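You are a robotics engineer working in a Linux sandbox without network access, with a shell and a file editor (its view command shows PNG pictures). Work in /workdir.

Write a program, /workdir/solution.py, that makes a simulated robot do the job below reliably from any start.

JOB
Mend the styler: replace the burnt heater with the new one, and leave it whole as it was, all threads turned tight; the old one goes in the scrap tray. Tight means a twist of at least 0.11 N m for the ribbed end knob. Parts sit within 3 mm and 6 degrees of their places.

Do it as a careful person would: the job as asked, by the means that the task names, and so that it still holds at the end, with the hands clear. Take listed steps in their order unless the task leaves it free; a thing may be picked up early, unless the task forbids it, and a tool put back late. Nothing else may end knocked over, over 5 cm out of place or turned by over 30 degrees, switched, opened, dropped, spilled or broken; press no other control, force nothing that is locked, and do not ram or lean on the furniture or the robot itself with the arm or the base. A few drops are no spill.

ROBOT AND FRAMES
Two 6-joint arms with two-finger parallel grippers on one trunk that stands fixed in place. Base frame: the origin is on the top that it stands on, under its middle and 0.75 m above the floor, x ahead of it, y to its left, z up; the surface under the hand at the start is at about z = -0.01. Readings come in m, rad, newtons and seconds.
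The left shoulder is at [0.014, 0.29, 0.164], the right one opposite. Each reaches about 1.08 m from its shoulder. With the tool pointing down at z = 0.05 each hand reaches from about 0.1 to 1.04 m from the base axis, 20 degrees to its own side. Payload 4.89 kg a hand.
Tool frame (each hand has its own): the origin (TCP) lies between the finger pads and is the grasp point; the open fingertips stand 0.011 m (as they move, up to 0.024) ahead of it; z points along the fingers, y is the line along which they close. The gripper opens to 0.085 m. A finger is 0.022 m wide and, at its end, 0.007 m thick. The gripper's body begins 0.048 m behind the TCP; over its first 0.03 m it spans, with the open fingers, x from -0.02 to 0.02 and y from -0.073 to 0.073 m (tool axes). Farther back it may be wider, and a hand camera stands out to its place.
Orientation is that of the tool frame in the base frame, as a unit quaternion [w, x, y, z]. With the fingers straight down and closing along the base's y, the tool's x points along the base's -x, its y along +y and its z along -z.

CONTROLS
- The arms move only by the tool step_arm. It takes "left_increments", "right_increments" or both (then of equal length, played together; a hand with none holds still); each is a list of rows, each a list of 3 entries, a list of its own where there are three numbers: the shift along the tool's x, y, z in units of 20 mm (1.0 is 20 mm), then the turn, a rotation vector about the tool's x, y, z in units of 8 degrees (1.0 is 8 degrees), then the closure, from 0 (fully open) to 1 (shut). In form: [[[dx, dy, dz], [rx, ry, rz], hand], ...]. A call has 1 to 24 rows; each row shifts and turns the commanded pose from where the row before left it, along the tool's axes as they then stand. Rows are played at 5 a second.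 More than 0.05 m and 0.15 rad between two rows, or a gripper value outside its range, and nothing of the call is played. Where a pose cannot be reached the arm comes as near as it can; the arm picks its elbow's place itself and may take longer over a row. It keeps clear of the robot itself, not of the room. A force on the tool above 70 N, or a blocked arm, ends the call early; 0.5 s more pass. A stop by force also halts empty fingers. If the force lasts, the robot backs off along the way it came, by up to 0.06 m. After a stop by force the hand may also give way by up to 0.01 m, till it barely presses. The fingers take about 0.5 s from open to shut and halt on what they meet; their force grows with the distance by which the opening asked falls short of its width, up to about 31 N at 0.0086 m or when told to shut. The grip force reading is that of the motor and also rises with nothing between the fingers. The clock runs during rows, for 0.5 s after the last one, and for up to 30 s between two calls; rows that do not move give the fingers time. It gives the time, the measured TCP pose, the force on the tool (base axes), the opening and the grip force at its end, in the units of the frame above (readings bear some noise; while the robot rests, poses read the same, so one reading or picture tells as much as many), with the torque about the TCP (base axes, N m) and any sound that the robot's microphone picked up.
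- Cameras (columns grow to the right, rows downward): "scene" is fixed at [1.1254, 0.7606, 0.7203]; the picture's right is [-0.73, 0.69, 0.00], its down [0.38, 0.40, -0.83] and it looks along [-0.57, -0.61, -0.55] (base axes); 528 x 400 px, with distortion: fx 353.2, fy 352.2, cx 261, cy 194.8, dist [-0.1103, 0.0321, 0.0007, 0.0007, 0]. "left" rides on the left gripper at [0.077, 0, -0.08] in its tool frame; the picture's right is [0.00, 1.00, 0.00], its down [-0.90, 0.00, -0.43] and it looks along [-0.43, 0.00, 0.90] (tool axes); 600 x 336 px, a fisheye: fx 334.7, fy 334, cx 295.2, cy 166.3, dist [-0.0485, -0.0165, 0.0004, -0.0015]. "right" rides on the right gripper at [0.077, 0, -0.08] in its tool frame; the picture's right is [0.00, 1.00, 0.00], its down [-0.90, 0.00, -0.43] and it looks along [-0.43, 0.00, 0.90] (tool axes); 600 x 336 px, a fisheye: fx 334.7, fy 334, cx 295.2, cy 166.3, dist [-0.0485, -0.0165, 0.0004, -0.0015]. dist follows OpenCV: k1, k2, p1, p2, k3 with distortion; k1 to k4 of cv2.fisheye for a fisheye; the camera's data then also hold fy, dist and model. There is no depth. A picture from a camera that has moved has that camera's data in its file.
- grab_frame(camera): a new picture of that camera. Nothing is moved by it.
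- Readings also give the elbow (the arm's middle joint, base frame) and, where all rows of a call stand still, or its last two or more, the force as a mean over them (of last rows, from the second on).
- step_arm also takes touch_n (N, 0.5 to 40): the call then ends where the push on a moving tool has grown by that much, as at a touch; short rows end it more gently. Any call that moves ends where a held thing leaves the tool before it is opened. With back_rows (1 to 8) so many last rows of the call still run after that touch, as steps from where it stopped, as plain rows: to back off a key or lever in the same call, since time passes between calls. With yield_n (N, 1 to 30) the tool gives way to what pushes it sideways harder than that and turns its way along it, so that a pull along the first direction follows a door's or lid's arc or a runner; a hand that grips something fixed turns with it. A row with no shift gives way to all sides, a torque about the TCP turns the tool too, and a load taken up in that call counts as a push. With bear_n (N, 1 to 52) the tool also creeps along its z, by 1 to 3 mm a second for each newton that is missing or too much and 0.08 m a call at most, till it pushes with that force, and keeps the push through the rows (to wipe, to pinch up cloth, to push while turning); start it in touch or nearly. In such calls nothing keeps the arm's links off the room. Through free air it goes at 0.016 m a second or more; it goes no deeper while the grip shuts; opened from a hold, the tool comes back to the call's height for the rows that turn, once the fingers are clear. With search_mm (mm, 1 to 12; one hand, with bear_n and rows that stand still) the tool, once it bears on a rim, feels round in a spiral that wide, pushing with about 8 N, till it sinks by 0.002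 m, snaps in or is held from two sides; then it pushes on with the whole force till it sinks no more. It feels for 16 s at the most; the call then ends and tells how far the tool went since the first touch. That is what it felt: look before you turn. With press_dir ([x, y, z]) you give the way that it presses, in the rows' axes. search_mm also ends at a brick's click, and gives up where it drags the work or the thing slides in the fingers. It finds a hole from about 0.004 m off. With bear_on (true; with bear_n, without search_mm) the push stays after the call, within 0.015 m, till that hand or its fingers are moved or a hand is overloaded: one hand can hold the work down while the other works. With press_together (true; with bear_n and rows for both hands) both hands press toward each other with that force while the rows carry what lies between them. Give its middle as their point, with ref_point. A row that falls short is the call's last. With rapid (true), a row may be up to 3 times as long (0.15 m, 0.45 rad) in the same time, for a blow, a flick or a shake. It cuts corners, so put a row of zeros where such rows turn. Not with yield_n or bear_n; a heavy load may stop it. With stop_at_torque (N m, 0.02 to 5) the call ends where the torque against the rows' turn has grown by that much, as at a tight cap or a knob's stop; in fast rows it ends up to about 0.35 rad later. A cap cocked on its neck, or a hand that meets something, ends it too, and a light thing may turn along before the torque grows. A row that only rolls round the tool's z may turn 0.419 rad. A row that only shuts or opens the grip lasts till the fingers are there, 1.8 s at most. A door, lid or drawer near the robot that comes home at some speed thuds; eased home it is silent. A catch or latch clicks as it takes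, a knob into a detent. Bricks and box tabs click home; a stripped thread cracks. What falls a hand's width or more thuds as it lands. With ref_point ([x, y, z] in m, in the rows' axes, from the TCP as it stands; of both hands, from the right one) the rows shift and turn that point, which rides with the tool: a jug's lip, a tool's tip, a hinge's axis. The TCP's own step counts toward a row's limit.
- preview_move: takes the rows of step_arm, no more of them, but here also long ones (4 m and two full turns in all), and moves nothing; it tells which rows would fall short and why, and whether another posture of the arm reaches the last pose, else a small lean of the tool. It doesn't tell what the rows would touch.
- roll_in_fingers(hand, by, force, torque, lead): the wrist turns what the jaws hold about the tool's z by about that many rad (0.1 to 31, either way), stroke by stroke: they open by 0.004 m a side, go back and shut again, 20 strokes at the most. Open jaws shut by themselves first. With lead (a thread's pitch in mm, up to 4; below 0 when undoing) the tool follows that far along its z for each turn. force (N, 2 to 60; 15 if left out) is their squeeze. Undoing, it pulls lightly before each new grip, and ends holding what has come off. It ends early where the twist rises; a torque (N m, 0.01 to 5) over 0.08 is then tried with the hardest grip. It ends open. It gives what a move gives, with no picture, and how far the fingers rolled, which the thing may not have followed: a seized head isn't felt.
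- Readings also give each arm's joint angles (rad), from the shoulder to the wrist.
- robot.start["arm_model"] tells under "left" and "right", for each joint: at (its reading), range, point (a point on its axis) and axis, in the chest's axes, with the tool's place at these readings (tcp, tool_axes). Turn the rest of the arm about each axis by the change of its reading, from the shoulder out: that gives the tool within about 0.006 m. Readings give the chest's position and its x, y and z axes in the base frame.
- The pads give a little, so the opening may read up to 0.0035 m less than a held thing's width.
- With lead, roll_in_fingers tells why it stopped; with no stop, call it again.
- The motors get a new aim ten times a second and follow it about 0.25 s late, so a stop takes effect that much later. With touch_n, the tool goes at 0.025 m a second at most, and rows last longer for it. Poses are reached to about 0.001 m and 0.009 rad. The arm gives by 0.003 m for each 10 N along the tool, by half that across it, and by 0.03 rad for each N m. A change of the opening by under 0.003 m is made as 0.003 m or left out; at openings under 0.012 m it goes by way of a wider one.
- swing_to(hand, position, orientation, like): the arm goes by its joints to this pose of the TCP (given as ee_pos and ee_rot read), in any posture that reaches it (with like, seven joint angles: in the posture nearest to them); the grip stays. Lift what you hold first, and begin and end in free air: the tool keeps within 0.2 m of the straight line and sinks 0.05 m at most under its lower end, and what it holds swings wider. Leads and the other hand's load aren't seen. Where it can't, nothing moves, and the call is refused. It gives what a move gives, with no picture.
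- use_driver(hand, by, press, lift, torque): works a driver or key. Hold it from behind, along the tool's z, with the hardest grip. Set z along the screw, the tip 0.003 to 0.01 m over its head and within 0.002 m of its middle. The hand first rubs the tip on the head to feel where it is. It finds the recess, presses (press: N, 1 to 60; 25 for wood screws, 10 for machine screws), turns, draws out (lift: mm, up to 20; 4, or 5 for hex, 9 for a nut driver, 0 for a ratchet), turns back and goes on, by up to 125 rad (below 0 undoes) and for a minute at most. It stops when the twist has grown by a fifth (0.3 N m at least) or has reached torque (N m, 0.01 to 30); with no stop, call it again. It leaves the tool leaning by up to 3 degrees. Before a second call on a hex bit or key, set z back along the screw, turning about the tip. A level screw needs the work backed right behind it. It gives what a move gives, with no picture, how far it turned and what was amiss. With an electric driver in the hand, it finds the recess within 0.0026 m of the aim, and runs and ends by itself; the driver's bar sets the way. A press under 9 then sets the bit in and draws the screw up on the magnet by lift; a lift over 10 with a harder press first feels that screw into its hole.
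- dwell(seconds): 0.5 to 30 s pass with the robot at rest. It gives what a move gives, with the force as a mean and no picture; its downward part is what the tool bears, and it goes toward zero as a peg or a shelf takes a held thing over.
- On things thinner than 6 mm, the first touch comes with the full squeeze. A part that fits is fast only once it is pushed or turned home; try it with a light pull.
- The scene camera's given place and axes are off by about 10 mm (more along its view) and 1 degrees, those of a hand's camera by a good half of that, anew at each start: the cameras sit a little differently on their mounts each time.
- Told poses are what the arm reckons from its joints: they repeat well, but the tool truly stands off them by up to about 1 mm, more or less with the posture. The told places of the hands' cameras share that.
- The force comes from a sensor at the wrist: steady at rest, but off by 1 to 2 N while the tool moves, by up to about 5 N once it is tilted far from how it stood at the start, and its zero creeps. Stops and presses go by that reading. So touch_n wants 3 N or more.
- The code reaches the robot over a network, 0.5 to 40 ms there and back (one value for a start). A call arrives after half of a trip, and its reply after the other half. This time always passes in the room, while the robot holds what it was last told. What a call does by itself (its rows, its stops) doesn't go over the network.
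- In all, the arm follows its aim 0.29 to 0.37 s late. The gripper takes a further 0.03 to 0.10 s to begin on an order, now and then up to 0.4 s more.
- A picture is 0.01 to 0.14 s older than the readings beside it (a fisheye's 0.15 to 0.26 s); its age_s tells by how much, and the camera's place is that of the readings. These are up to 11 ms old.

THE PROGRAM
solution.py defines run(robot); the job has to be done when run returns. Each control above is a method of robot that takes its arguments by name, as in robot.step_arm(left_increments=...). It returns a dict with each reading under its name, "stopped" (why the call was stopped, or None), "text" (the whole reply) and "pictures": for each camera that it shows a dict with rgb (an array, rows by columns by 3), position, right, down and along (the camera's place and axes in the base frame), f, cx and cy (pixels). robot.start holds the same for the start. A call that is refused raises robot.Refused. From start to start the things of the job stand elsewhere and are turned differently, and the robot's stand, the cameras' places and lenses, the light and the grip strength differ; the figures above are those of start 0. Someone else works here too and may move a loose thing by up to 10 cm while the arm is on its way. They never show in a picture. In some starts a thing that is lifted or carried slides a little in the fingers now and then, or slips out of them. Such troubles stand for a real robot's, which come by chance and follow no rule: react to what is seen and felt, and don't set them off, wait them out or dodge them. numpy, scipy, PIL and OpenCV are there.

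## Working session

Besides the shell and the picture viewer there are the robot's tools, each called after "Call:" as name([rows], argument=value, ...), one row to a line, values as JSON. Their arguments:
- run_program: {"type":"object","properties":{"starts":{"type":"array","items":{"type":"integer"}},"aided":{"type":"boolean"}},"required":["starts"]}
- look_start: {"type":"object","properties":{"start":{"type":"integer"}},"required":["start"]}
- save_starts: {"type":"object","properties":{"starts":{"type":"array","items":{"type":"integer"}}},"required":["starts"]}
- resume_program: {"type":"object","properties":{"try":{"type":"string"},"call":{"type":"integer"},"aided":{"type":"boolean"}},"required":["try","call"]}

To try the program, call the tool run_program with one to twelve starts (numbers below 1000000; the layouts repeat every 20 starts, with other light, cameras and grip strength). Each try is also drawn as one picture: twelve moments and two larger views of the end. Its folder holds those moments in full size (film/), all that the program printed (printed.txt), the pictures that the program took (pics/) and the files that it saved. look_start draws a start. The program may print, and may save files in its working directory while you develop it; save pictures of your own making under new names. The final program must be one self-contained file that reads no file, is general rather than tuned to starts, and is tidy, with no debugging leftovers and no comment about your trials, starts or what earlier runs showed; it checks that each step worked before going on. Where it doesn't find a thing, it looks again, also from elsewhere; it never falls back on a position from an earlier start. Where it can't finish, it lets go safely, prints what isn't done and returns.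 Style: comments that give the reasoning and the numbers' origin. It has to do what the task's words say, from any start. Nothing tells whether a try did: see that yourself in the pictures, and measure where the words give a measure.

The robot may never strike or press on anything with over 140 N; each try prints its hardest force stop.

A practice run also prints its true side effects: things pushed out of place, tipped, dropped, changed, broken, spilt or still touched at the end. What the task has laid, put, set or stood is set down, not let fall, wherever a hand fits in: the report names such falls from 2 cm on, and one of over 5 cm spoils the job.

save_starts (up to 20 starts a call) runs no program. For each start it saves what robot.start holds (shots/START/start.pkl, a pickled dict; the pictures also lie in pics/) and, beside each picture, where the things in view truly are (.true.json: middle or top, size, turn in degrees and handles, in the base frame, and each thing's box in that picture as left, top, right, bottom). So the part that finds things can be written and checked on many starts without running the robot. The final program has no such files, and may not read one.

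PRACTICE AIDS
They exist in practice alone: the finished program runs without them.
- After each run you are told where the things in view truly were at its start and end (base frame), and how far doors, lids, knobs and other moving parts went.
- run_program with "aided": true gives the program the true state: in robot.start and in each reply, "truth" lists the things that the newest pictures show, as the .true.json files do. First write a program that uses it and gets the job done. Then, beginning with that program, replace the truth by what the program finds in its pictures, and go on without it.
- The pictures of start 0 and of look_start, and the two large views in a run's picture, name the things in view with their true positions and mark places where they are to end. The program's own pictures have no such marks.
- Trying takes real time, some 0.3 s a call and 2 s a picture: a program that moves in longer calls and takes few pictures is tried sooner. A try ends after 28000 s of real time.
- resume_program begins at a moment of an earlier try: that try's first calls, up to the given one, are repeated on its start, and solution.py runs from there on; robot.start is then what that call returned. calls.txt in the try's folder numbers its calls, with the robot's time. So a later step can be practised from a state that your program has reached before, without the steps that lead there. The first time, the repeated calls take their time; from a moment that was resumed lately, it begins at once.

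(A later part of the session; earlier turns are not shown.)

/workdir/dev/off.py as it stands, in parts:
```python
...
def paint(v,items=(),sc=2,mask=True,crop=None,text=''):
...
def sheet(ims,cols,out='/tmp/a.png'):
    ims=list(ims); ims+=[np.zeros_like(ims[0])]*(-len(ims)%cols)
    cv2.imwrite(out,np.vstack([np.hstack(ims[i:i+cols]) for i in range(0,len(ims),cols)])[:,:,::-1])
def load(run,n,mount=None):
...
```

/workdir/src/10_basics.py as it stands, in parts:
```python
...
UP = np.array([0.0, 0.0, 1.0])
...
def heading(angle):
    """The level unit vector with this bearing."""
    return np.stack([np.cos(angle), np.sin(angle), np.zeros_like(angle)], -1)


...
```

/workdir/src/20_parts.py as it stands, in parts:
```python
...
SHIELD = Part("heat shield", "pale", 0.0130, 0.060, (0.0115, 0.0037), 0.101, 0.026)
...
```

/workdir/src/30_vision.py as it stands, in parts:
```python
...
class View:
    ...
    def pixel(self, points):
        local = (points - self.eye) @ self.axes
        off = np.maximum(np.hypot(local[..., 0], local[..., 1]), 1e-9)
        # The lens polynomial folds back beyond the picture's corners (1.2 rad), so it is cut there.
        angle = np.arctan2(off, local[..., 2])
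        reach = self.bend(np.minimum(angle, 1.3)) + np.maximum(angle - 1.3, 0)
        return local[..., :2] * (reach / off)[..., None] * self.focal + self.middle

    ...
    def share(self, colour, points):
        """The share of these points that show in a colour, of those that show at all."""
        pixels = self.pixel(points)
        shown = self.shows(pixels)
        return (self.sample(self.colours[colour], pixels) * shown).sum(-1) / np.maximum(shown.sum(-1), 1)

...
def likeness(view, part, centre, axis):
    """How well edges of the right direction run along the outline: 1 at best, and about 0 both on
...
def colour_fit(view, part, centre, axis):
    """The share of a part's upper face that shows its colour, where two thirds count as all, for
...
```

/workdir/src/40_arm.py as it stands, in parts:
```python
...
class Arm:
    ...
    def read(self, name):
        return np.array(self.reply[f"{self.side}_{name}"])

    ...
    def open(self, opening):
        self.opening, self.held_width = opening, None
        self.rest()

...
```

Call:
run_program(starts=[100,102,104,106,108,109,111,113], aided=true)

```text
start 100: the program ran to its end; ended at 259 s after 166 calls; force stops 0; side effects: none; picture: runs/017_start100/film.png
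truly, at the start (base frame, m): new heater middle [0.646, -0.012, 0.028], turned -33.0 degrees; bristle barrel middle [0.747, -0.005, 0.138], turned 180.0 degrees; ribbed end knob middle [0.747, -0.005, 0.184], turned 180.0 degrees; scrap tray top [0.972, 0.0, 0.006], turned 180.0 degrees; styler leaflet middle [0.726, -0.331, 0.123], turned 178.0 degrees; styler handle middle [0.747, -0.005, 0.096], turned 180.0 degrees
truly, at the end (base frame, m): new heater middle [0.646, -0.012, 0.028], turned -33.0 degrees; heat shield middle [0.799, -0.147, 0.032], turned -176.0 degrees; bristle barrel middle [0.679, -0.128, 0.037], turned -176.0 degrees; ribbed end knob middle [0.558, -0.089, 0.013], turned 120.0 degrees; burnt heater middle [0.961, -0.003, 0.015], turned -62.0 degrees; scrap tray top [0.972, 0.0, 0.006], turned 180.0 degrees; styler handle middle [0.747, -0.005, 0.096], turned -176.0 degrees; green work board middle [0.747, -0.06, 0.019], turned 180.0 degrees; styler leaflet middle [0.726, -0.331, 0.123], turned 178.0 degrees
flip heat shield 2
Giving up: there is no room to set the heat shield down. Not done: lay the burnt heater in the scrap tray; put the new heater on; put the heat shield on; put the bristle barrel on; screw the end knob tight.

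start 102: the program ran to its end; ended at 294 s after 187 calls; force stops 0; side effects: none; picture: runs/017_start102/film.png
truly, at the start (base frame, m): new heater middle [0.579, 0.031, 0.028], turned -146.0 degrees; bristle barrel middle [0.747, -0.005, 0.138], turned 180.0 degrees; ribbed end knob middle [0.747, -0.005, 0.184], turned 180.0 degrees; scrap tray top [0.972, 0.0, 0.006], turned 180.0 degrees; styler leaflet middle [0.808, -0.339, 0.123], turned -176.0 degrees
truly, at the end (base frame, m): new heater middle [0.619, 0.049, 0.011], turned -94.0 degrees; heat shield middle [0.518, -0.071, 0.032], turned -176.0 degrees; bristle barrel middle [0.757, -0.151, 0.037], turned -175.0 degrees; ribbed end knob middle [0.638, -0.111, 0.013], turned 115.0 degrees; burnt heater middle [0.956, -0.012, 0.015], turned -53.0 degrees; scrap tray top [0.972, 0.0, 0.006], turned 180.0 degrees; styler handle middle [0.747, -0.005, 0.096], turned -176.0 degrees; green work board middle [0.747, -0.06, 0.019], turned 180.0 degrees
flip new heater 2
Giving up: row 1 steps farther than a row can; nothing moved. Not done: lay the burnt heater in the scrap tray; put the new heater on; put the heat shield on; put the bristle barrel on; screw the end knob tight.

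start 104: the program ran to its end; ended at 242 s after 166 calls; force stops 0; side effects: none; picture: runs/017_start104/film.png
truly, at the start (base frame, m): new heater middle [0.541, -0.153, 0.028], turned -32.0 degrees; bristle barrel middle [0.747, -0.105, 0.138], turned 180.0 degrees; ribbed end knob middle [0.747, -0.105, 0.184], turned 180.0 degrees; scrap tray top [0.972, -0.1, 0.006], turned 180.0 degrees; styler leaflet middle [0.728, -0.465, 0.123], turned -176.0 degrees; styler handle middle [0.747, -0.105, 0.096], turned 180.0 degrees; green work board middle [0.747, -0.16, 0.019], turned 180.0 degrees
truly, at the end (base frame, m): new heater middle [0.541, -0.153, 0.028], turned -32.0 degrees; heat shield middle [0.558, -0.27, 0.032], turned -176.0 degrees; bristle barrel middle [0.678, -0.23, 0.037], turned -176.0 degrees; ribbed end knob middle [0.619, -0.051, 0.013], turned 126.0 degrees; burnt heater middle [0.963, -0.12, 0.015], turned -39.0 degrees; scrap tray top [0.972, -0.1, 0.006], turned 180.0 degrees; styler handle middle [0.747, -0.105, 0.096], turned -177.0 degrees; green work board middle [0.747, -0.16, 0.019], turned 180.0 degrees; styler leaflet middle [0.728, -0.465, 0.123], turned -176.0 degrees
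flip heat shield 2
Giving up: there is no room to set the heat shield down. Not done: lay the burnt heater in the scrap tray; put the new heater on; put the heat shield on; put the bristle barrel on; screw the end knob tight.

start 106: the program ran to its end; ended at 301 s after 188 calls; force stops 0; side effects: hb heater is still touched; picture: runs/017_start106/film.png
truly, at the start (base frame, m): new heater middle [0.771, -0.084, 0.028], turned -149.0 degrees; bristle barrel middle [0.747, -0.005, 0.138], turned 180.0 degrees; ribbed end knob middle [0.747, -0.005, 0.184], turned 180.0 degrees; scrap tray top [0.972, 0.0, 0.006], turned 180.0 degrees
truly, at the end (base frame, m): new heater middle [0.476, -0.108, 0.256], turned -154.0 degrees; heat shield middle [0.517, -0.01, 0.032], turned -176.0 degrees; bristle barrel middle [0.618, -0.069, 0.037], turned -175.0 degrees; ribbed end knob middle [0.617, 0.05, 0.013], turned 119.0 degrees; burnt heater middle [0.963, -0.007, 0.015], turned -68.0 degrees; scrap tray top [0.972, 0.0, 0.006], turned 180.0 degrees; styler handle middle [0.747, -0.005, 0.096], turned -176.0 degrees; styler leaflet middle [0.711, -0.335, 0.123], turned -177.0 degrees; green work board middle [0.747, -0.06, 0.019], turned 180.0 degrees
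flip new heater 2
Giving up: there is no room to set the new heater down. Not done: lay the burnt heater in the scrap tray; put the new heater on; put the heat shield on; put the bristle barrel on; screw the end knob tight.
The hand could not be withdrawn: there is no room to set the new heater down.

start 108: the program ran to its end; ended at 257 s after 166 calls; force stops 0; side effects: none; picture: runs/017_start108/film.png
truly, at the start (base frame, m): new heater middle [0.547, 0.007, 0.028], turned 2.0 degrees; bristle barrel middle [0.747, -0.005, 0.138], turned 180.0 degrees; ribbed end knob middle [0.747, -0.005, 0.184], turned 180.0 degrees; scrap tray top [0.972, 0.0, 0.006], turned 180.0 degrees
truly, at the end (base frame, m): new heater middle [0.547, 0.007, 0.028], turned 2.0 degrees; heat shield middle [0.519, -0.108, 0.032], turned -176.0 degrees; bristle barrel middle [0.759, -0.148, 0.037], turned -175.0 degrees; ribbed end knob middle [0.639, -0.11, 0.013], turned 110.0 degrees; burnt heater middle [0.961, -0.011, 0.015], turned -46.0 degrees; scrap tray top [0.972, 0.0, 0.006], turned 180.0 degrees; styler handle middle [0.747, -0.005, 0.096], turned -177.0 degrees; green work board middle [0.747, -0.06, 0.019], turned 180.0 degrees; styler leaflet middle [0.697, -0.369, 0.123], turned -173.0 degrees
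flip end knob 2
Giving up: there is no room to set the end knob down. Not done: lay the burnt heater in the scrap tray; put the new heater on; put the heat shield on; put the bristle barrel on; screw the end knob tight.

start 109: the program ran to its end; ended at 464 s after 305 calls; force stops 0; side effects: none; picture: runs/017_start109/film.png
truly, at the start (base frame, m): new heater middle [0.646, -0.07, 0.028], turned -100.0 degrees; bristle barrel middle [0.747, -0.005, 0.138], turned 180.0 degrees; ribbed end knob middle [0.747, -0.005, 0.184], turned 180.0 degrees; scrap tray top [0.972, 0.0, 0.006], turned 180.0 degrees; styler handle middle [0.747, -0.005, 0.096], turned 180.0 degrees; green work board middle [0.747, -0.06, 0.019], turned 180.0 degrees
truly, at the end (base frame, m): new heater middle [0.747, -0.005, 0.129], turned -104.0 degrees; bristle barrel middle [0.747, -0.006, 0.138], turned 179.0 degrees; ribbed end knob middle [0.747, -0.005, 0.184], turned 103.0 degrees; burnt heater middle [0.961, -0.013, 0.015], turned -38.0 degrees; scrap tray top [0.972, 0.0, 0.006], turned 180.0 degrees; styler handle middle [0.747, -0.005, 0.096], turned 179.0 degrees; green work board middle [0.747, -0.06, 0.019], turned 180.0 degrees
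flip end knob 2
Trying again: the fingers did not meet the end knob.
The styler is mended.

start 111: the program ran to its end; ended at 559 s after 409 calls; force stops 0; side effects: none; picture: runs/017_start111/film.png
truly, at the start (base frame, m): new heater middle [0.639, 0.018, 0.028], turned 52.0 degrees; heat shield middle [0.747, -0.005, 0.133], turned 180.0 degrees; bristle barrel middle [0.747, -0.005, 0.138], turned 180.0 degrees; ribbed end knob middle [0.747, -0.005, 0.184], turned 180.0 degrees; scrap tray top [0.972, 0.0, 0.006], turned 180.0 degrees; styler leaflet middle [0.769, -0.37, 0.123], turned 175.0 degrees; styler handle middle [0.747, -0.005, 0.096], turned 180.0 degrees
truly, at the end (base frame, m): new heater middle [0.747, -0.006, 0.129], turned 37.0 degrees; heat shield middle [0.598, 0.011, 0.032], turned 170.0 degrees; bristle barrel middle [0.758, -0.151, 0.037], turned -176.0 degrees; ribbed end knob middle [0.638, -0.111, 0.013], turned 120.0 degrees; burnt heater middle [0.963, -0.015, 0.015], turned -45.0 degrees; scrap tray top [0.972, 0.0, 0.006], turned 180.0 degrees; styler handle middle [0.747, -0.005, 0.096], turned -177.0 degrees; green work board middle [0.747, -0.06, 0.019], turned 180.0 degrees
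flip new heater 2
flip heat shield 2
Trying again: the heat shield is not to be seen from the side.
Trying again: the heat shield is not to be seen from the side.
Trying again: the heat shield is not to be seen from the side.
Trying again: the heat shield is not to be seen from the side.
Trying again: the heat shield is not to be seen from the side.
Trying again: the heat shield is not to be seen from the side.
Trying again: the heat shield is not to be seen from the side.
Trying again: the heat shield is not to be seen from the side.
Giving up: 8 tries were not enough. Not done: put the heat shield on; put the bristle barrel on; screw the end knob tight.

start 113: the program ran to its end; ended at 580 s after 374 calls; force stops 0; side effects: none; picture: runs/017_start113/film.png
truly, at the start (base frame, m): new heater middle [0.696, -0.092, 0.028], turned -81.0 degrees; bristle barrel middle [0.747, -0.005, 0.138], turned -180.0 degrees; ribbed end knob middle [0.747, -0.005, 0.184], turned -180.0 degrees; scrap tray top [0.972, 0.0, 0.006], turned -180.0 degrees; styler leaflet middle [0.764, -0.361, 0.123], turned -171.0 degrees
truly, at the end (base frame, m): new heater middle [0.748, -0.005, 0.129], turned 173.0 degrees; heat shield middle [0.748, -0.004, 0.133], turned -179.0 degrees; bristle barrel middle [0.747, -0.005, 0.138], turned 176.0 degrees; ribbed end knob middle [0.747, -0.005, 0.184], turned 86.0 degrees; burnt heater middle [0.958, -0.011, 0.015], turned -58.0 degrees; scrap tray top [0.972, 0.0, 0.006], turned 180.0 degrees; styler handle middle [0.747, -0.005, 0.096], turned 179.0 degrees; green work board middle [0.747, -0.06, 0.019], turned 180.0 degrees
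flip bristle barrel 2
Trying again: the part has left the fingers.
Trying again: the fingers did not meet the end knob.
The styler is mended.
```

```bash
cd /workdir && for k in 100 106 102; do echo "== $k"; awk '/^FLIP /{f=1} f' runs/017_start$k/log.txt | grep -v '^   pic' | grep -v 'TRUE' | sed 's/ miss .* F / F /; s/ T \[.*\] w / w /' | tail -n +4 | head -24 | cut -c1-200; done
```

```text
== 100
   play r 4 {} at [ 0.5339  0.0283  0.0971  0.129  -0.1549  0.6568] F [-0.2 -0.5  0.4] w 0.0851 t 225.8 
  refind heat shield 0.7524 0.7527 (array([0.5377, 0.0315, 0.0321]), array([-0.0001, -0.0001,  1.    ]))
   face 0.0 shown [1.]
  orient heat shield (array([0.5373, 0.0316, 0.0323]), array([-0.0001, -0.0001,  1.    ]))
  turn_over heat shield skew 0.0 lean 25.0 (array([0.0013, 0.    , 0.0193]), array([0.4227, 0.    , 0.9063])) to 90.0 -64.9952
   play r 23 {} at [ 0.5414  0.037   0.1059 -0.3684  0.2378 -2.1437] F [-0.2  0.1  0.6] w 0.0483 t 233.8 
  refind heat shield 0.8003 0.8003 (array([0.5377, 0.0316, 0.0321]), array([-0.    , -0.0001, -1.    ]))
   play r 1 {} at [ 0.5412  0.0369  0.1058 -0.3684  0.2374 -2.1419] F [-0.1  0.1  0.2] w 0.0483 t 236.3 
   play r 12 {'touch_n': 3.5} at [ 0.541   0.0364  0.0503 -0.3684  0.2374 -2.1419] F [-0.3  0.1  0. ] w 0.0483 t 239.4 
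   play r 1 {} at [ 0.541   0.0365  0.0503 -0.3684  0.2374 -2.1419] F [-0.5  0.2  0.1] w 0.0256 t 240.5 
   play r 3 {} at [ 0.5411  0.0366  0.0902 -0.3684  0.2374 -2.1419] F [ 0.1  0.2 -1.2] w 0.0256 t 241.7 
   play r 10 {} at [ 0.5416  0.0364  0.2722 -0.3684  0.2374 -2.1419] F [-0.1  0.1 -0.7] w 0.0256 t 244.6 
   play r 11 {} at [ 0.803  -0.1423  0.1394 -0.3698  0.2391 -2.1409] F [ 0.3  0.6 -0.2] w 0.0256 t 247.7 
  set_down heat shield [ 0.7992 -0.1475  0.0023] [ -21.0418   13.6943 -123.0566] green 1.0
   play r 2 {} at [ 0.8026 -0.1424  0.0707 -0.3707  0.236  -2.1391] F [ 0.1 -0.4 -0.5] w 0.0256 t 250.0 
   play r 6 {'touch_n': 3.5} at [ 0.8024 -0.1425  0.0504 -0.3707  0.236  -2.1391] F [-0.4  0.   0.7] w 0.0256 t 251.9 stopped in row 6 (right hand): the force on the tool changed by as much as was ask
   play r 1 {} at [ 0.8024 -0.1426  0.0503 -0.3671  0.2414 -2.1483] F [-0.5  0.2  0.1] w 0.0488 t 252.9 
   play r 3 {} at [ 0.8027 -0.1422  0.1051 -0.3661  0.2397 -2.1483] F [-0.2  0.1 -0.1] w 0.0488 t 254.2 
   play r 19 {} at [ 0.5482 -0.0545  0.3427  0.004   0.002  -0.006 ] F [ 0.2  1.  -0.8] w 0.0488 t 258.7 
END real 420.4285
== 106
   play r 28 {} at [ 0.7869 -0.1007  0.0889  0.3455  0.3593  2.3741] F [-1.5  0.9  1.1] w 0.0853 t 240.2 
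  refind new heater 0.7702 0.772 (array([ 0.7714, -0.0836,  0.029 ]), array([ 0., -0.,  1.]))
   grain top 0.6969 foot 10.4334
  orient new heater (array([ 0.7702, -0.0834,  0.029 ]), array([-0.0001, -0.    ,  1.    ]))
  turn_over new heater skew 0.0 lean 0.0 (array([0.    , 0.    , 0.0119]), array([0.    , 0.0001, 1.    ])) to 179.9976 0.0
   play r 38 {} at [ 0.7697 -0.0833  0.0954  0.0017  0.0011 -2.0288] F [ 0.  -0.2  0.3] w 0.0396 t 252.4 
  refind new heater 0.8164 0.8165 (array([ 0.7708, -0.0826,  0.029 ]), array([-0.    , -0.0001, -1.    ]))
   play r 1 {} at [ 0.7705 -0.0828  0.0954  0.0017  0.0011 -2.0288] F [-0.5 -0.1  0.6] w 0.0396 t 255.0 
   play r 11 {'touch_n': 3.5} at [ 0.7708 -0.0827  0.0406  0.0017  0.0011 -2.0288] F [-0.3  0.4  0.3] w 0.0396 t 257.9 
   play r 1 {} at [ 0.7708 -0.0828  0.0407  0.0017  0.0011 -2.0288] F [ 0.4 -0.1  0.9] w 0.0173 t 258.9 
   play r 3 {} at [ 0.7705 -0.0829  0.0806  0.0017  0.0011 -2.0288] F [ 0.   0.4 -0.1] w 0.0173 t 260.2 
   play r 11 {} at [ 0.476  -0.1094  0.1308 -0.0002  0.0045 -2.1239] F [-0.3  0.4  0.1] w 0.0173 t 263.3 
  set_down new heater [ 0.4767 -0.1088  0.0029] [   0.0586   -0.0361 -121.6488] green 1.0
   play r 2 {} at [ 0.4761 -0.1082  0.061   0.0045  0.0002 -2.1239] F [0.  0.2 0.4] w 0.0173 t 265.4 
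   play r 6 {'touch_n': 3.5} at [ 0.4762 -0.1082  0.0408  0.0045  0.0002 -2.1239] F [0.5 0.6 1.1] w 0.0173 t 267.2 stopped in row 6 (right hand): the force on the tool changed by as much as was asked;
   play r 1 {} at [ 0.4762 -0.1082  0.0407  0.0045  0.0002 -2.1239] F [0.3 0.4 0.1] w 0.0396 t 268.3 
   play r 3 {} at [ 0.4761 -0.1085  0.0958  0.0045  0.0002 -2.1239] F [0.2 0.  0.1] w 0.0396 t 269.6 
   play r 3 {} at [ 0.4715 -0.1186  0.1294  0.1738 -0.1043 -2.1145] F [-0.2  0.1 -0.1] w 0.0396 t 270.9 
  inspect new heater [ 0.4767 -0.1088  0.0289] [(0.86, [0.475, -0.108, 0.029], np.True_), (0.11, [0.457, -0.107, 0.012], np.False_)]
   play r 7 {} at [ 0.4916 -0.0911  0.089  -0.366   0.3389 -2.3196] F [-1.1  0.9  1.4] w 0.0396 t 274.6 
  refind new heater 0.7613 0.7613 (array([ 0.4755, -0.1077,  0.0289]), array([-0.0001,  0.0001,  1.    ]))
   grain top 1.1723 foot 13.5104
  orient new heater (array([ 0.4751, -0.108 ,  0.029 ]), array([0., 0., 1.]))
  turn_over new heater skew 0.0 lean -55.0 (array([-0.0025,  0.    ,  0.0226]), array([-0.8192,  0.    ,  0.5736])) to -90.0 34.9993
== 102
   play r 7 {} at [ 0.5595  0.0163  0.088   0.2874 -0.4065  0.6207] F [1.6 1.1 0.5] w 0.0852 t 228.5 
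  refind new heater 0.8576 0.8578 (array([0.5777, 0.0297, 0.027 ]), array([-0.0001, -0.0001,  1.    ]))
   grain top 4.4084 foot 13.8696
  orient new heater (array([0.578 , 0.0301, 0.0272]), array([-0.    , -0.0001,  1.    ]))
  turn_over new heater skew 0.0 lean -55.0 (array([-0.0025, -0.    ,  0.0226]), array([-0.8191, -0.0001,  0.5736])) to -90.0 35.0017
   play r 20 {} at [ 0.5608  0.0325  0.0973 -0.1203 -0.9486  3.0198] F [1.5 0.5 0.6] w 0.0396 t 239.7 
  refind new heater 0.8848 0.8849 (array([0.5788, 0.0298, 0.0272]), array([-0.0002, -0.0001, -1.    ]))
   play r 1 {} at [ 0.5615  0.0319  0.0972 -0.1182 -0.9488  3.0198] F [1.4 0.9 0.5] w 0.0396 t 242.4 
   play r 11 {'touch_n': 3.5} at [ 0.5619  0.0326  0.0425 -0.1182 -0.9488  3.0198] F [1.7 0.4 0.2] w 0.0396 t 245.3 
   play r 1 {} at [ 0.5618  0.0326  0.0426 -0.1182 -0.9488  3.0198] F [1.3 0.4 0.8] w 0.0173 t 246.8 
   play r 3 {} at [ 0.5618  0.0324  0.0817 -0.1182 -0.9488  3.0198] F [ 1.7  1.  -1. ] w 0.0173 t 248.2 
   play r 13 {} at [0.5125 0.0493 0.1175 0.0389 0.6125 3.0745] F [-1.6 -1.4 -0.1] w 0.0173 t 251.7 
  set_down new heater [0.497  0.0499 0.0012] [  2.3435  35.1324 176.1838] green 1.0
   play r 2 {} at [0.5125 0.0493 0.0467 0.0389 0.6125 3.0745] F [-2.  -1.4  0.1] w 0.0173 t 253.9 
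   play r 6 {'touch_n': 3.5} at [0.5126 0.0495 0.0286 0.0389 0.6125 3.0745] F [-1.9 -1.   1.8] w 0.0173 t 255.7 stopped in row 6 (right hand): the force on the tool changed by as much as was asked; th
   play r 1 {} at [0.5126 0.0495 0.0285 0.0389 0.6125 3.0745] F [-1.9 -1.   0.5] w 0.0396 t 256.9 
   play r 3 {} at [0.5126 0.0492 0.0839 0.0389 0.6125 3.0745] F [-1.8 -1.6 -0.6] w 0.0396 t 258.2 
   play r 7 {} at [ 0.4864  0.0498  0.1103 -0.0072 -0.2002  3.1094] F [0.4 0.5 0.2] w 0.0396 t 260.4 
  inspect new heater [0.497  0.0499 0.01  ] [(0.77, [0.495, 0.048, 0.01], np.False_), (0.33, [0.512, 0.047, 0.027], np.True_)]
   play r 10 {} at [ 0.4909  0.0606  0.073  -0.0953 -0.0304  1.9051] F [0.1 0.1 1. ] w 0.0396 t 265.3 
  refind new heater 0.7262 0.7262 (array([0.4959, 0.0473, 0.0099]), array([-0.9977,  0.067 ,  0.0037]))
   grain top 21.421 foot 3.654
  orient new heater (array([0.4955, 0.0478, 0.0099]), array([ 0.9978, -0.0656, -0.0028]))
  turn_over new heater skew 0.0 lean 25.0 (array([-0.0027,  0.    ,  0.0222]), array([ 0.9051, -0.    , -0.4252])) to 0.0 -64.8386
```

```bash
cd /workdir && for k in 109 111 113; do echo "== $k"; awk '/^FLIP /{f=1} f' runs/017_start$k/log.txt | grep -v '^   play' | grep -v 'set_down\|thread_on\|twist\|in hand\|on rod' | sed 's/array//g; s/np.False_/L/g; s/np.True_/S/g' | awk '/^   pic/{p=$2; next} {print p": "$0}' | head -64 | cut -c1-170; done
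```

```text
== 109
: FLIP end knob 2
25:   inspect end knob [0.6167 0.0531 0.0123] [(0.62, [0.617, 0.054, 0.012], S), (0.49, [0.617, 0.054, 0.014], L)]
25:       TRUE end knob err [-0.   1.3 -0.9] at [0.617, 0.053, 0.013] tilt 0 yaw 115.0
26:   refind end knob 0.8266 0.8266 (([0.617 , 0.0543, 0.0122]), ([0., 0., 1.]))
26:       TRUE end knob err [ 0.   1.3 -0.8] at [0.617, 0.053, 0.013] tilt 0 yaw 115.0
26:    forward 0.8266 backward 0.7073
26:   orient end knob (([0.617 , 0.0543, 0.0121]), ([-0., -0.,  1.]))
26:       TRUE end knob err [-0.   1.3 -0.9] at [0.617, 0.053, 0.013] tilt 0 yaw 115.0
26:   turn_over end knob skew 0.0 lean 25.0 (([0.0013, 0.    , 0.0193]), ([0.4226, 0.    , 0.9063])) to 90.0 -65.0021
27:   refind end knob 0.682 0.682 (([0.6146, 0.0534, 0.012 ]), ([-0.,  0., -1.]))
27:       TRUE end knob err [-2.4  0.4 -1. ] at [0.617, 0.053, 0.013] tilt 0 yaw 115.0
27: MISHAP the fingers did not meet the end knob
28:   tray at [0.9753 0.0052 0.0013] dark 0.0803
28: ===== put the new heater on real 390
29:   inspect new heater [ 0.6456 -0.0689  0.0273] [(0.88, [0.646, -0.069, 0.027], S), (0.13, [0.662, -0.076, 0.01], L)]
29:       TRUE new heater err [-0.2  0.9 -0.7] at [0.646, -0.07, 0.028] tilt 0 yaw -100.0
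30:   refind new heater 0.8598 0.8598 (([ 0.6454, -0.0691,  0.0273]), ([-0.,  0.,  1.]))
30:       TRUE new heater err [-0.6  0.9 -0.7] at [0.646, -0.07, 0.028] tilt 0 yaw -100.0
31:       TRUE new heater err [ 0.1  1.4 -1.6] at [0.747, -0.004, 0.252] tilt 0 yaw -100.0
32:       TRUE new heater err [ 0.   1.5 -1.4] at [0.747, -0.005, 0.129] tilt 0 yaw -100.0
33:       TRUE new heater err [-0.5  1.9 -0.6] at [0.747, -0.005, 0.129] tilt 0 yaw -100.0
33: ===== put the heat shield on real 437
34:   inspect heat shield [ 0.5369 -0.0271  0.0313] [(0.7, [0.536, -0.026, 0.031], S), (0.24, [0.555, -0.012, 0.014], L)]
34:       TRUE heat shield err [ 0.3  1.4 -0.8] at [0.536, -0.027, 0.032] tilt 0 yaw -176.0
35:   refind heat shield 0.7182 0.7185 (([ 0.5359, -0.0258,  0.0311]), ([-0.0001, -0.    ,  1.    ]))
35:       TRUE heat shield err [-0.1  1.2 -0.9] at [0.536, -0.027, 0.032] tilt 0 yaw -176.0
36:       TRUE heat shield err [ 0.   1.8 -0.6] at [0.747, -0.005, 0.256] tilt 0 yaw -176.0
37:       TRUE heat shield err [-0.1  1.7 -1.1] at [0.747, -0.005, 0.133] tilt 0 yaw -176.0
38:       TRUE heat shield err [ 0.   1.8 -1.3] at [0.747, -0.005, 0.133] tilt 0 yaw -176.0
38: ===== put the bristle barrel on real 480
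39:   inspect bristle barrel [ 0.7572 -0.1466  0.0363] [(0.5, [0.757, -0.147, 0.036], S), (0.2, [0.774, -0.157, 0.023], L)]
39:       TRUE bristle barrel err [-0.   1.4 -0.8] at [0.757, -0.148, 0.037] tilt 0 yaw -176.0
40:   refind bristle barrel 0.572 0.5721 (([ 0.7571, -0.1471,  0.0362]), ([-0., -0.,  1.]))
40:       TRUE bristle barrel err [ 0.1  0.9 -0.8] at [0.757, -0.148, 0.037] tilt 0 yaw -176.0
41:       TRUE bristle barrel err [ 0.3  1.3 -1.2] at [0.747, -0.005, 0.261] tilt 0 yaw -176.0
42:       TRUE bristle barrel err [-0.4  1.4 -1.4] at [0.748, -0.005, 0.138] tilt 0 yaw -176.0
43:       TRUE bristle barrel err [-0.7  1.7 -1.3] at [0.748, -0.005, 0.138] tilt 0 yaw -176.0
43: ===== screw the end knob tight real 523
44:   inspect end knob [0.617  0.0543 0.0121] [(0.72, [0.534, 0.063, 0.012], S), (0.5, [0.529, 0.061, 0.014], L)]
45:   inspect end knob [0.5343 0.0627 0.0121] [(0.59, [0.535, 0.063, 0.012], S), (0.44, [0.534, 0.063, 0.014], L)]
45:       TRUE end knob err [-0.3  1.7 -0.8] at [0.535, 0.061, 0.013] tilt 0 yaw 122.0
46:   refind end knob 0.8048 0.8048 (([0.5351, 0.0623, 0.0121]), ([ 0.0001, -0.    ,  1.    ]))
46:       TRUE end knob err [ 0.1  1.3 -0.9] at [0.535, 0.061, 0.013] tilt 0 yaw 122.0
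46:    forward 0.8047 backward 0.6828
46:   orient end knob (([0.5347, 0.0627, 0.0122]), ([-0., -0.,  1.]))
46:       TRUE end knob err [-0.3  1.7 -0.8] at [0.535, 0.061, 0.013] tilt 0 yaw 122.0
47:   refind end knob 0.7355 0.736 (([0.5347, 0.0622, 0.0122]), ([ 0., -0.,  1.]))
47:       TRUE end knob err [-0.3  1.2 -0.8] at [0.535, 0.061, 0.013] tilt 0 yaw 122.0
48:       TRUE end knob err [ 0.5  1.9 -1.2] at [0.746, -0.006, 0.237] tilt 0 yaw 122.0
49:       TRUE end knob err [ 0.1  1.5 -1. ] at [0.747, -0.005, 0.19] tilt 0 yaw 122.0
50:       TRUE end knob err [-0.4  1.6 -0.7] at [0.747, -0.005, 0.184] tilt 0 yaw 103.0
50: END real 777.9529
== 111
: FLIP new heater 2
25:   inspect new heater [0.6382 0.017  0.0276] [(0.86, [0.638, 0.017, 0.028], S), (0.28, [0.651, 0.003, 0.01], L)]
25:       TRUE new heater err [-0.8 -1.2 -0.4] at [0.639, 0.018, 0.028] tilt 0 yaw 52.0
26:   refind new heater 0.8697 0.8699 (([0.6383, 0.0171, 0.0277]), ([-0.0001, -0.0001,  1.    ]))
26:       TRUE new heater err [-0.7 -0.9 -0.3] at [0.639, 0.018, 0.028] tilt 0 yaw 52.0
26:    grain top 1.1595 foot 9.8748
26:   orient new heater (([0.6382, 0.0168, 0.0276]), ([-0.    ,  0.0001,  1.    ]))
26:       TRUE new heater err [-0.8 -1.2 -0.4] at [0.639, 0.018, 0.028] tilt 0 yaw 52.0
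26:   turn_over new heater skew 0.0 lean -55.0 (([-0.0025,  0.    ,  0.0226]), ([-0.8191, -0.    ,  0.5736])) to -90.0 35.004
27:   refind new heater 0.9054 0.9054 (([0.6387, 0.0169, 0.0278]), ([-0.0001,  0.0001, -1.    ]))
27:       TRUE new heater err [-0.3 -1.1 -0.2] at [0.639, 0.018, 0.028] tilt 0 yaw 52.0
29:   inspect new heater [ 0.4779 -0.1299  0.0104] [(0.77, [0.478, -0.13, 0.01], L), (0.41, [0.478, -0.126, 0.028], S)]
29:       TRUE new heater err [-0.7 -0.3 -0.6] at [0.479, -0.13, 0.011] tilt 90 yaw 6.0
30:   refind new heater 0.7423 0.7431 (([ 0.4782, -0.1307,  0.0106]), ([-0.1209,  0.9927,  0.004 ]))
30:       TRUE new heater err [-0.8 -0.7 -0.4] at [0.479, -0.13, 0.011] tilt 90 yaw 6.0
30:    grain top 12.6697 foot 1.0472
30:   orient new heater (([ 0.4783, -0.1303,  0.0104]), ([ 0.1102, -0.9939,  0.001 ]))
30:       TRUE new heater err [-0.7 -0.3 -0.6] at [0.479, -0.13, 0.011] tilt 90 yaw 6.0
30:   turn_over new heater skew 0.0 lean 25.0 (([-0.0027, -0.    ,  0.0222]), ([ 0.9067, -0.    , -0.4218])) to 0.0 -65.0547
31:   refind new heater 0.7377 0.7381 (([ 0.4786, -0.1308,  0.0105]), ([-0.1135,  0.9935, -0.004 ]))
31:       TRUE new heater err [-0.4 -0.8 -0.5] at [0.479, -0.13, 0.011] tilt 90 yaw 6.0
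32: FLIPPED
32: FLIP heat shield 2
33:   inspect heat shield [ 0.538  -0.03    0.0316] [(0.69, [0.537, -0.031, 0.032], S), (0.26, [0.521, -0.051, 0.015], L)]
33:       TRUE heat shield err [-1.2 -0.1 -0.5] at [0.538, -0.031, 0.032] tilt 0 yaw -174.0
34:   refind heat shield 0.7477 0.7479 (([ 0.537 , -0.0313,  0.0314]), ([-0.0001,  0.0002,  1.    ]))
34:       TRUE heat shield err [-1.  -0.3 -0.6] at [0.538, -0.031, 0.032] tilt 0 yaw -174.0
34:    face 0.0 shown [1.]
34:   orient heat shield (([ 0.5368, -0.0311,  0.0315]), ([-0.0001,  0.    ,  1.    ]))
34:       TRUE heat shield err [-1.2 -0.1 -0.5] at [0.538, -0.031, 0.032] tilt 0 yaw -174.0
34:   turn_over heat shield skew 0.0 lean 25.0 (([0.0013, 0.    , 0.0193]), ([ 0.4226, -0.0001,  0.9063])) to 90.0 -64.9987
35:   refind heat shield 0.7555 0.7578 (([ 0.5367, -0.0317,  0.0314]), ([ 0.0001,  0.0002, -1.    ]))
35:       TRUE heat shield err [-1.3 -0.7 -0.6] at [0.538, -0.031, 0.032] tilt 0 yaw -174.0
37:   inspect heat shield [ 0.578  -0.01    0.0146] [(0.49, [0.578, -0.011, 0.015], L), (0.18, [0.575, -0.032, 0.032], S)]
37:       TRUE heat shield err [-0.  -1.4 -0.4] at [0.578, -0.01, 0.015] tilt 90 yaw 175.0
38:   refind heat shield 0.5142 0.5142 (([ 0.5781, -0.0107,  0.0144]), ([-0.0717, -0.9974,  0.0061]))
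38:       TRUE heat shield err [ 0.1 -0.7 -0.6] at [0.578, -0.01, 0.015] tilt 90 yaw 175.0
38:    face 0.0 shown [1.]
38:   orient heat shield (([ 0.578 , -0.0114,  0.0146]), ([0.0968, 0.9953, 0.0002]))
38:       TRUE heat shield err [-0.  -1.4 -0.4] at [0.578, -0.01, 0.015] tilt 90 yaw 175.0
38:   turn_over heat shield skew 0.0 lean 25.0 (([-0.0027, -0.    ,  0.0178]), ([ 0.9064,  0.    , -0.4225])) to 0.0 -65.0101
39:   refind heat shield 0.4881 0.5027 (([ 0.578 , -0.0106,  0.0145]), ([-0.0602, -0.9982,  0.0016]))
39:       TRUE heat shield err [ 0.  -0.6 -0.5] at [0.578, -0.01, 0.015] tilt 90 yaw 175.0
40: FLIPPED
40: ===== put the new heater on real 528
41:   inspect new heater [ 0.4779 -0.1299  0.0276] [(0.86, [0.478, -0.131, 0.028], S), (0.21, [0.492, -0.114, 0.01], L)]
41:       TRUE new heater err [-0.8 -1.  -0.3] at [0.479, -0.13, 0.028] tilt 180 yaw -46.0
42:   refind new heater 0.7519 0.7531 (([ 0.4781, -0.1297,  0.0277]), ([-0.    , -0.0001,  1.    ]))
42:       TRUE new heater err [-0.9  0.3 -0.3] at [0.479, -0.13, 0.028] tilt 180 yaw -46.0
42:    grain top 5.9214 foot 3.3034
42:   orient new heater (([ 0.4782, -0.131 ,  0.0277]), ([-0.0001,  0.0001, -1.    ]))
42:       TRUE new heater err [-0.8 -1.  -0.3] at [0.479, -0.13, 0.028] tilt 180 yaw -46.0
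42:   turn_over new heater skew 0.0 lean -55.0 (([-0.0025, -0.    ,  0.0226]), ([-0.8192,  0.0001,  0.5735])) to -90.0 34.9966
43:   refind new heater 0.7898 0.7898 (([ 0.4792, -0.1303,  0.0277]), ([-0.0001,  0.0002, -1.    ]))
43:       TRUE new heater err [ 0.2 -0.3 -0.3] at [0.479, -0.13, 0.028] tilt 180 yaw -46.0
45:   inspect new heater [ 0.5179 -0.0699  0.0104] [(0.8, [0.516, -0.072, 0.01], L), (0.43, [0.515, -0.069, 0.028], S)]
45:       TRUE new heater err [-0.3 -1.3 -0.6] at [0.516, -0.071, 0.011] tilt 90 yaw 6.0
46:   refind new heater 0.7342 0.7342 (([ 0.5155, -0.0724,  0.0104]), ([-0.1089,  0.9941,  0.0018]))
46:       TRUE new heater err [-0.5 -1.4 -0.6] at [0.516, -0.071, 0.011] tilt 90 yaw 6.0
46:    grain top 2.7055 foot 17.9373
46:   orient new heater (([ 0.5157, -0.0723,  0.0104]), ([-0.1105,  0.9939,  0.0025]))
46:       TRUE new heater err [-0.3 -1.3 -0.6] at [0.516, -0.071, 0.011] tilt 90 yaw 6.0
46:   turn_over new heater skew 0.0 lean 25.0 (([-0.0027, -0.    ,  0.0222]), ([ 0.9053,  0.    , -0.4249])) to 0.0 -64.8584
47:   refind new heater 0.8399 0.8403 (([ 0.516 , -0.073 ,  0.0105]), ([-0.1132,  0.9935, -0.0112]))
== 113
: FLIP bristle barrel 2
25:   inspect bristle barrel [ 0.7984 -0.1508  0.0374] [(0.55, [0.798, -0.15, 0.037], S), (0.35, [0.819, -0.151, 0.024], L)]
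25:       TRUE bristle barrel err [0.4 0.1 0.3] at [0.798, -0.15, 0.037] tilt 0 yaw -176.0
26:   refind bristle barrel 0.6164 0.6167 (([ 0.7991, -0.1499,  0.0371]), ([-0., -0.,  1.]))
26:       TRUE bristle barrel err [1.1 0.1 0.1] at [0.798, -0.15, 0.037] tilt 0 yaw -176.0
26:    grain top 5.0094 foot 13.8067
26:   orient bristle barrel (([ 0.7984, -0.1499,  0.0373]), ([-0.0001, -0.0001,  1.    ]))
26:       TRUE bristle barrel err [0.4 0.1 0.3] at [0.798, -0.15, 0.037] tilt 0 yaw -176.0
26:   turn_over bristle barrel skew 0.0 lean 25.0 (([ 0.0013, -0.    ,  0.0093]), ([0.4227, 0.    , 0.9063])) to 90.0 -64.9942
27:   refind bristle barrel 0.4424 0.443 (([ 0.7987, -0.1502,  0.0369]), ([-0.0001, -0.0001, -1.    ]))
27:       TRUE bristle barrel err [ 0.7 -0.2 -0.1] at [0.798, -0.15, 0.037] tilt 0 yaw -176.0
29: MISHAP the part has left the fingers
30:   tray at [0.9774 0.0039 0.0024] dark 0.0785
30: ===== put the new heater on real 415
31:   inspect new heater [ 0.6962 -0.0917  0.0285] [(0.88, [0.696, -0.091, 0.028], S), (0.22, [0.686, -0.108, 0.011], L)]
31:       TRUE new heater err [0.4 0.7 0.5] at [0.696, -0.092, 0.028] tilt 0 yaw -81.0
32:   refind new heater 0.8954 0.8954 (([ 0.6965, -0.0921,  0.0285]), ([ 0.    , -0.0001,  1.    ]))
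32:       TRUE new heater err [ 0.5 -0.1  0.5] at [0.696, -0.092, 0.028] tilt 0 yaw -81.0
33:       TRUE new heater err [-0.8  0.7  1.1] at [0.748, -0.005, 0.252] tilt 1 yaw 177.0
34:       TRUE new heater err [-0.7  0.4  1.1] at [0.748, -0.005, 0.129] tilt 1 yaw 177.0
35:       TRUE new heater err [-0.5  0.3  1.8] at [0.748, -0.005, 0.129] tilt 0 yaw 177.0
35: ===== put the heat shield on real 469
36:   inspect heat shield [ 0.5785 -0.1298  0.0324] [(0.7, [0.578, -0.13, 0.032], S), (0.22, [0.598, -0.115, 0.015], L)]
36:       TRUE heat shield err [0.4 0.4 0.3] at [0.578, -0.13, 0.032] tilt 0 yaw -176.0
37:   refind heat shield 0.7001 0.7001 (([ 0.5779, -0.1294,  0.0322]), ([-0.,  0.,  1.]))
37:       TRUE heat shield err [-0.1  0.6  0.2] at [0.578, -0.13, 0.032] tilt 0 yaw -176.0
38:       TRUE heat shield err [0.5 0.7 0.3] at [0.747, -0.005, 0.256] tilt 0 yaw -175.0
39:       TRUE heat shield err [-0.   0.3  0.2] at [0.748, -0.005, 0.133] tilt 0 yaw -175.0
40:       TRUE heat shield err [-0.3  0.4  0.8] at [0.748, -0.005, 0.133] tilt 0 yaw -175.0
40: ===== put the bristle barrel on real 511
41:   sighting bristle barrel 0.4734 [ 0.3818 -0.1748  0.0124] [ 0.9727  0.2319 -0.0001]
42:   inspect bristle barrel [ 0.3818 -0.1748  0.0124] [(0.69, [0.382, -0.175, 0.012], L), (0.18, [0.362, -0.181, 0.025], S)]
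42:       TRUE bristle barrel err [0.6 0.7 0.3] at [0.381, -0.176, 0.012] tilt 90 yaw -76.0
43:   refind bristle barrel 0.5442 0.5442 (([ 0.3821, -0.1751,  0.012 ]), ([0.9717, 0.2362, 0.0035]))
43:       TRUE bristle barrel err [1.1 0.9 0. ] at [0.381, -0.176, 0.012] tilt 90 yaw -76.0
43:    grain top 17.4802 foot 4.7228
43:   orient bristle barrel (([ 0.3816, -0.1753,  0.0123]), ([-0.9711, -0.2388, -0.0052]))
43:       TRUE bristle barrel err [0.6 0.7 0.3] at [0.381, -0.176, 0.012] tilt 90 yaw -76.0
43:   turn_over bristle barrel skew 0.0 lean 0.0 (([-0.003 , -0.    ,  0.0066]), ([ 1.    , -0.    ,  0.0052])) to 90.2993 0.0
44:   refind bristle barrel 0.5708 0.5723 (([ 0.3818, -0.1754,  0.0123]), ([-0.9714, -0.2373, -0.0058]))
44:       TRUE bristle barrel err [0.8 0.6 0.3] at [0.381, -0.176, 0.012] tilt 90 yaw -76.0
46:   inspect bristle barrel [ 0.5386 -0.1097  0.0244] [(0.46, [0.539, -0.11, 0.024], L), (0.05, [0.525, -0.116, 0.037], S)]
46:       TRUE bristle barrel err [0.2 0.5 0.3] at [0.539, -0.111, 0.024] tilt 90 yaw -74.0
47:   refind bristle barrel 0.4555 0.4555 (([ 0.5392, -0.1105,  0.0242]), ([0.9614, 0.2752, 0.0009]))
47:       TRUE bristle barrel err [0.2 0.5 0.2] at [0.539, -0.111, 0.024] tilt 90 yaw -74.0
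47:    grain top 17.1194 foot 5.0423
47:   orient bristle barrel (([ 0.5392, -0.1105,  0.0243]), ([-0.9595, -0.2816, -0.0008]))
47:       TRUE bristle barrel err [0.2 0.5 0.3] at [0.539, -0.111, 0.024] tilt 90 yaw -74.0
47:   turn_over bristle barrel skew 0.0 lean 25.0 (([-0.0027, -0.    ,  0.0078]), ([ 0.9067,  0.    , -0.4219])) to 0.0 -65.0469
48:   refind bristle barrel 0.4823 0.5057 (([ 0.5393, -0.1099,  0.0242]), ([-0.9566, -0.2911, -0.0138]))
48:       TRUE bristle barrel err [0.3 1.1 0.2] at [0.539, -0.111, 0.024] tilt 90 yaw -74.0
51:   inspect bristle barrel [ 0.4788 -0.0694  0.0374] [(0.6, [0.481, -0.069, 0.037], S), (0.33, [0.499, -0.083, 0.024], L)]
51:       TRUE bristle barrel err [-0.1  0.7  0.3] at [0.481, -0.07, 0.037] tilt 0 yaw -179.0
52:   refind bristle barrel 0.6299 0.6299 (([ 0.4814, -0.0692,  0.0371]), ([ 0.0001, -0.0002,  1.    ]))
52:       TRUE bristle barrel err [0.4 0.8 0.1] at [0.481, -0.07, 0.037] tilt 0 yaw -179.0
52:    grain top 3.1136 foot 10.9234
52:   orient bristle barrel (([ 0.4809, -0.0693,  0.0373]), ([-0.0001, -0.0002,  1.    ]))
52:       TRUE bristle barrel err [-0.1  0.7  0.3] at [0.481, -0.07, 0.037] tilt 0 yaw -179.0
53:   refind bristle barrel 0.55 0.55 (([ 0.4806, -0.0693,  0.0372]), ([-0.0001, -0.0002,  1.    ]))
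53:       TRUE bristle barrel err [-0.4  0.7  0.2] at [0.481, -0.07, 0.037] tilt 0 yaw -179.0
54:       TRUE bristle barrel err [ 0.1  0.7 -0.3] at [0.747, -0.006, 0.261] tilt 0 yaw -179.0
55:       TRUE bristle barrel err [ 0.2  0.4 -0.1] at [0.747, -0.005, 0.138] tilt 0 yaw -179.0
56:       TRUE bristle barrel err [ 0.6  0.2 -0.7] at [0.747, -0.005, 0.138] tilt 0 yaw -179.0
56: ===== screw the end knob tight real 649
```

```bash
cd /workdir && awk '/put the heat shield on/{f=1} f' runs/017_start111/log.txt | grep -v '^   play' | sed 's/array//g; s/np.False_/L/g; s/np.True_/S/g' | awk '/^   pic/{p=$2; next} {print p": "$0}' | head -12 | cut -c1-170; awk '/turn_over new heater skew 0.0 lean -55/{f=1} f' runs/017_start106/log.txt | grep -v '^   pic' | sed 's/ miss .* F / F /; s/ T \[.*\] w / w /'| head -14 | cut -c1-150
```

```text
: ===== put the heat shield on real 677
55:   inspect heat shield [0.598  0.01   0.0316] [(0.26, [0.6, 0.011, 0.032], S), (0.09, [0.619, 0.023, 0.015], L)]
56:   inspect heat shield [0.5997 0.0113 0.0316] [(0.24, [0.598, 0.01, 0.032], S), (0.07, [0.619, 0.023, 0.015], L)]
57:   inspect heat shield [0.5977 0.0104 0.0317] [(0.28, [0.597, 0.01, 0.032], S), (0.11, [0.616, -0.002, 0.015], L)]
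58:   sighting heat shield 0.2867 [0.6003 0.0091 0.0316] [-0.     -0.0001  1.    ]
59:   inspect heat shield [0.6003 0.0091 0.0316] [(0.39, [0.597, 0.011, 0.032], S), (0.1, [0.615, -0.004, 0.015], L)]
59:       TRUE heat shield err [-0.5 -0.3 -0.3] at [0.598, 0.011, 0.032] tilt 180 yaw 170.0
60:   refind heat shield 0.1558 0.1558 (([0.5976, 0.0104, 0.0318]), ([-0.0002, -0.0001,  1.    ]))
60:       TRUE heat shield err [-0.4 -0.6 -0.2] at [0.598, 0.011, 0.032] tilt 180 yaw 170.0
60: MISHAP the heat shield is not to be seen from the side
61:   inspect heat shield [0.5975 0.0107 0.0317] [(0.31, [0.598, 0.01, 0.032], S), (0.07, [0.615, -0.003, 0.015], L)]
62:   inspect heat shield [0.5976 0.0103 0.0317] [(0.31, [0.598, 0.01, 0.032], S), (0.08, [0.615, -0.003, 0.015], L)]
  turn_over new heater skew 0.0 lean -55.0 (array([-0.0025,  0.    ,  0.0226]), array([-0.8192,  0.    ,  0.5736])) to -90.0 34.9993
   play r 38 {} at [ 0.462  -0.0975  0.0988 -0.5925 -0.7555  2.4824] F [ 0.9  0.6 -0.7] w 0.0396 t 290.5 
  refind new heater 0.8288 0.8288 (array([ 0.4748, -0.1075,  0.029 ]), array([-0.0002, -0.0001, -1.    ]))
      TRUE new heater err [-0.2  1.5  1. ] at [0.475, -0.109, 0.028] tilt 0 yaw -155.0
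   play r 1 {} at [ 0.462  -0.0975  0.0986 -0.5925 -0.7555  2.4824] F [ 1.1  0.6 -0.6] w 0.0396 t 293.1 
   play r 11 {'touch_n': 3.5} at [ 0.462  -0.0973  0.0438 -0.5925 -0.7555  2.4824] F [ 1.4  0.6 -0.3] w 0.0396 t 296.0 
   play r 1 {} at [ 0.462  -0.0972  0.0439 -0.5925 -0.7555  2.4824] F [1.2 0.5 0.2] w 0.0176 t 297.1 
   play r 3 {} at [ 0.4622 -0.0973  0.0833 -0.5925 -0.7555  2.4824] F [ 0.9  0.1 -1.1] w 0.0176 t 298.3 
   play r 10 {} at [ 0.4627 -0.097   0.272  -0.5893 -0.7541  2.4831] F [ 0.9  0.4 -1.4] w 0.0176 t 301.1 
END real 460.1484
```

```bash
cd /workdir && cat > /tmp/t3.py <<'EOF'
exec(open('/workdir/dev/off.py').read())
c=np.array([0.5976,0.0104,0.0318]); ims=[]
for n in (34,55,59,60):
    v=load('017_start111',n); cc=c if n>40 else np.array([0.537,-0.0313,0.0314])
    ims.append(paint(v,[],sc=2,mask=False,crop=(v.pixel(cc),75),text=str(n)))
    print(n,'likeness',likeness(v,SHIELD,cc,UP),likeness(v,SHIELD,cc,-UP),'colour',colour_fit(v,SHIELD,cc,UP))
    for rr in (0.3,0.55,0.82,0.94):
        f=cc+0.03*UP+0.013*rr*heading(np.arange(18)*np.pi/9); print('   ',rr,{k:round(float(v.share(k,f)),2) for k in ('ground','pale','dark')})
sheet(ims,4)
EOF
python3 /tmp/t3.py
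```

```text
34 likeness 0.7460817789732025 0.7519750535317867 colour 1.0
    0.3 {'ground': 0.0, 'pale': 0.99, 'dark': 0.01}
    0.55 {'ground': 0.0, 'pale': 1.0, 'dark': 0.0}
    0.82 {'ground': 0.0, 'pale': 1.0, 'dark': 0.0}
    0.94 {'ground': 0.0, 'pale': 1.0, 'dark': 0.0}
55 likeness 0.457031398231372 0.7522082974951316 colour 0.6133252876811834
    0.3 {'ground': 0.0, 'pale': 0.4, 'dark': 0.6}
    0.55 {'ground': 0.0, 'pale': 0.11, 'dark': 0.89}
    0.82 {'ground': 0.0, 'pale': 0.71, 'dark': 0.29}
    0.94 {'ground': 0.0, 'pale': 1.0, 'dark': 0.0}
59 likeness 0.5529447515826543 0.7789328491310612 colour 0.6333062836303202
    0.3 {'ground': 0.0, 'pale': 0.28, 'dark': 0.72}
    0.55 {'ground': 0.0, 'pale': 0.11, 'dark': 0.89}
    0.82 {'ground': 0.0, 'pale': 0.73, 'dark': 0.27}
    0.94 {'ground': 0.0, 'pale': 1.0, 'dark': 0.0}
60 likeness 0.4176561730471008 0.7240398245679358 colour 0.3648645992176529
    0.3 {'ground': 0.33, 'pale': 0.09, 'dark': 0.58}
    0.55 {'ground': 0.03, 'pale': 0.0, 'dark': 0.97}
    0.82 {'ground': 0.02, 'pale': 0.49, 'dark': 0.49}
    0.94 {'ground': 0.0, 'pale': 1.0, 'dark': 0.0}
```

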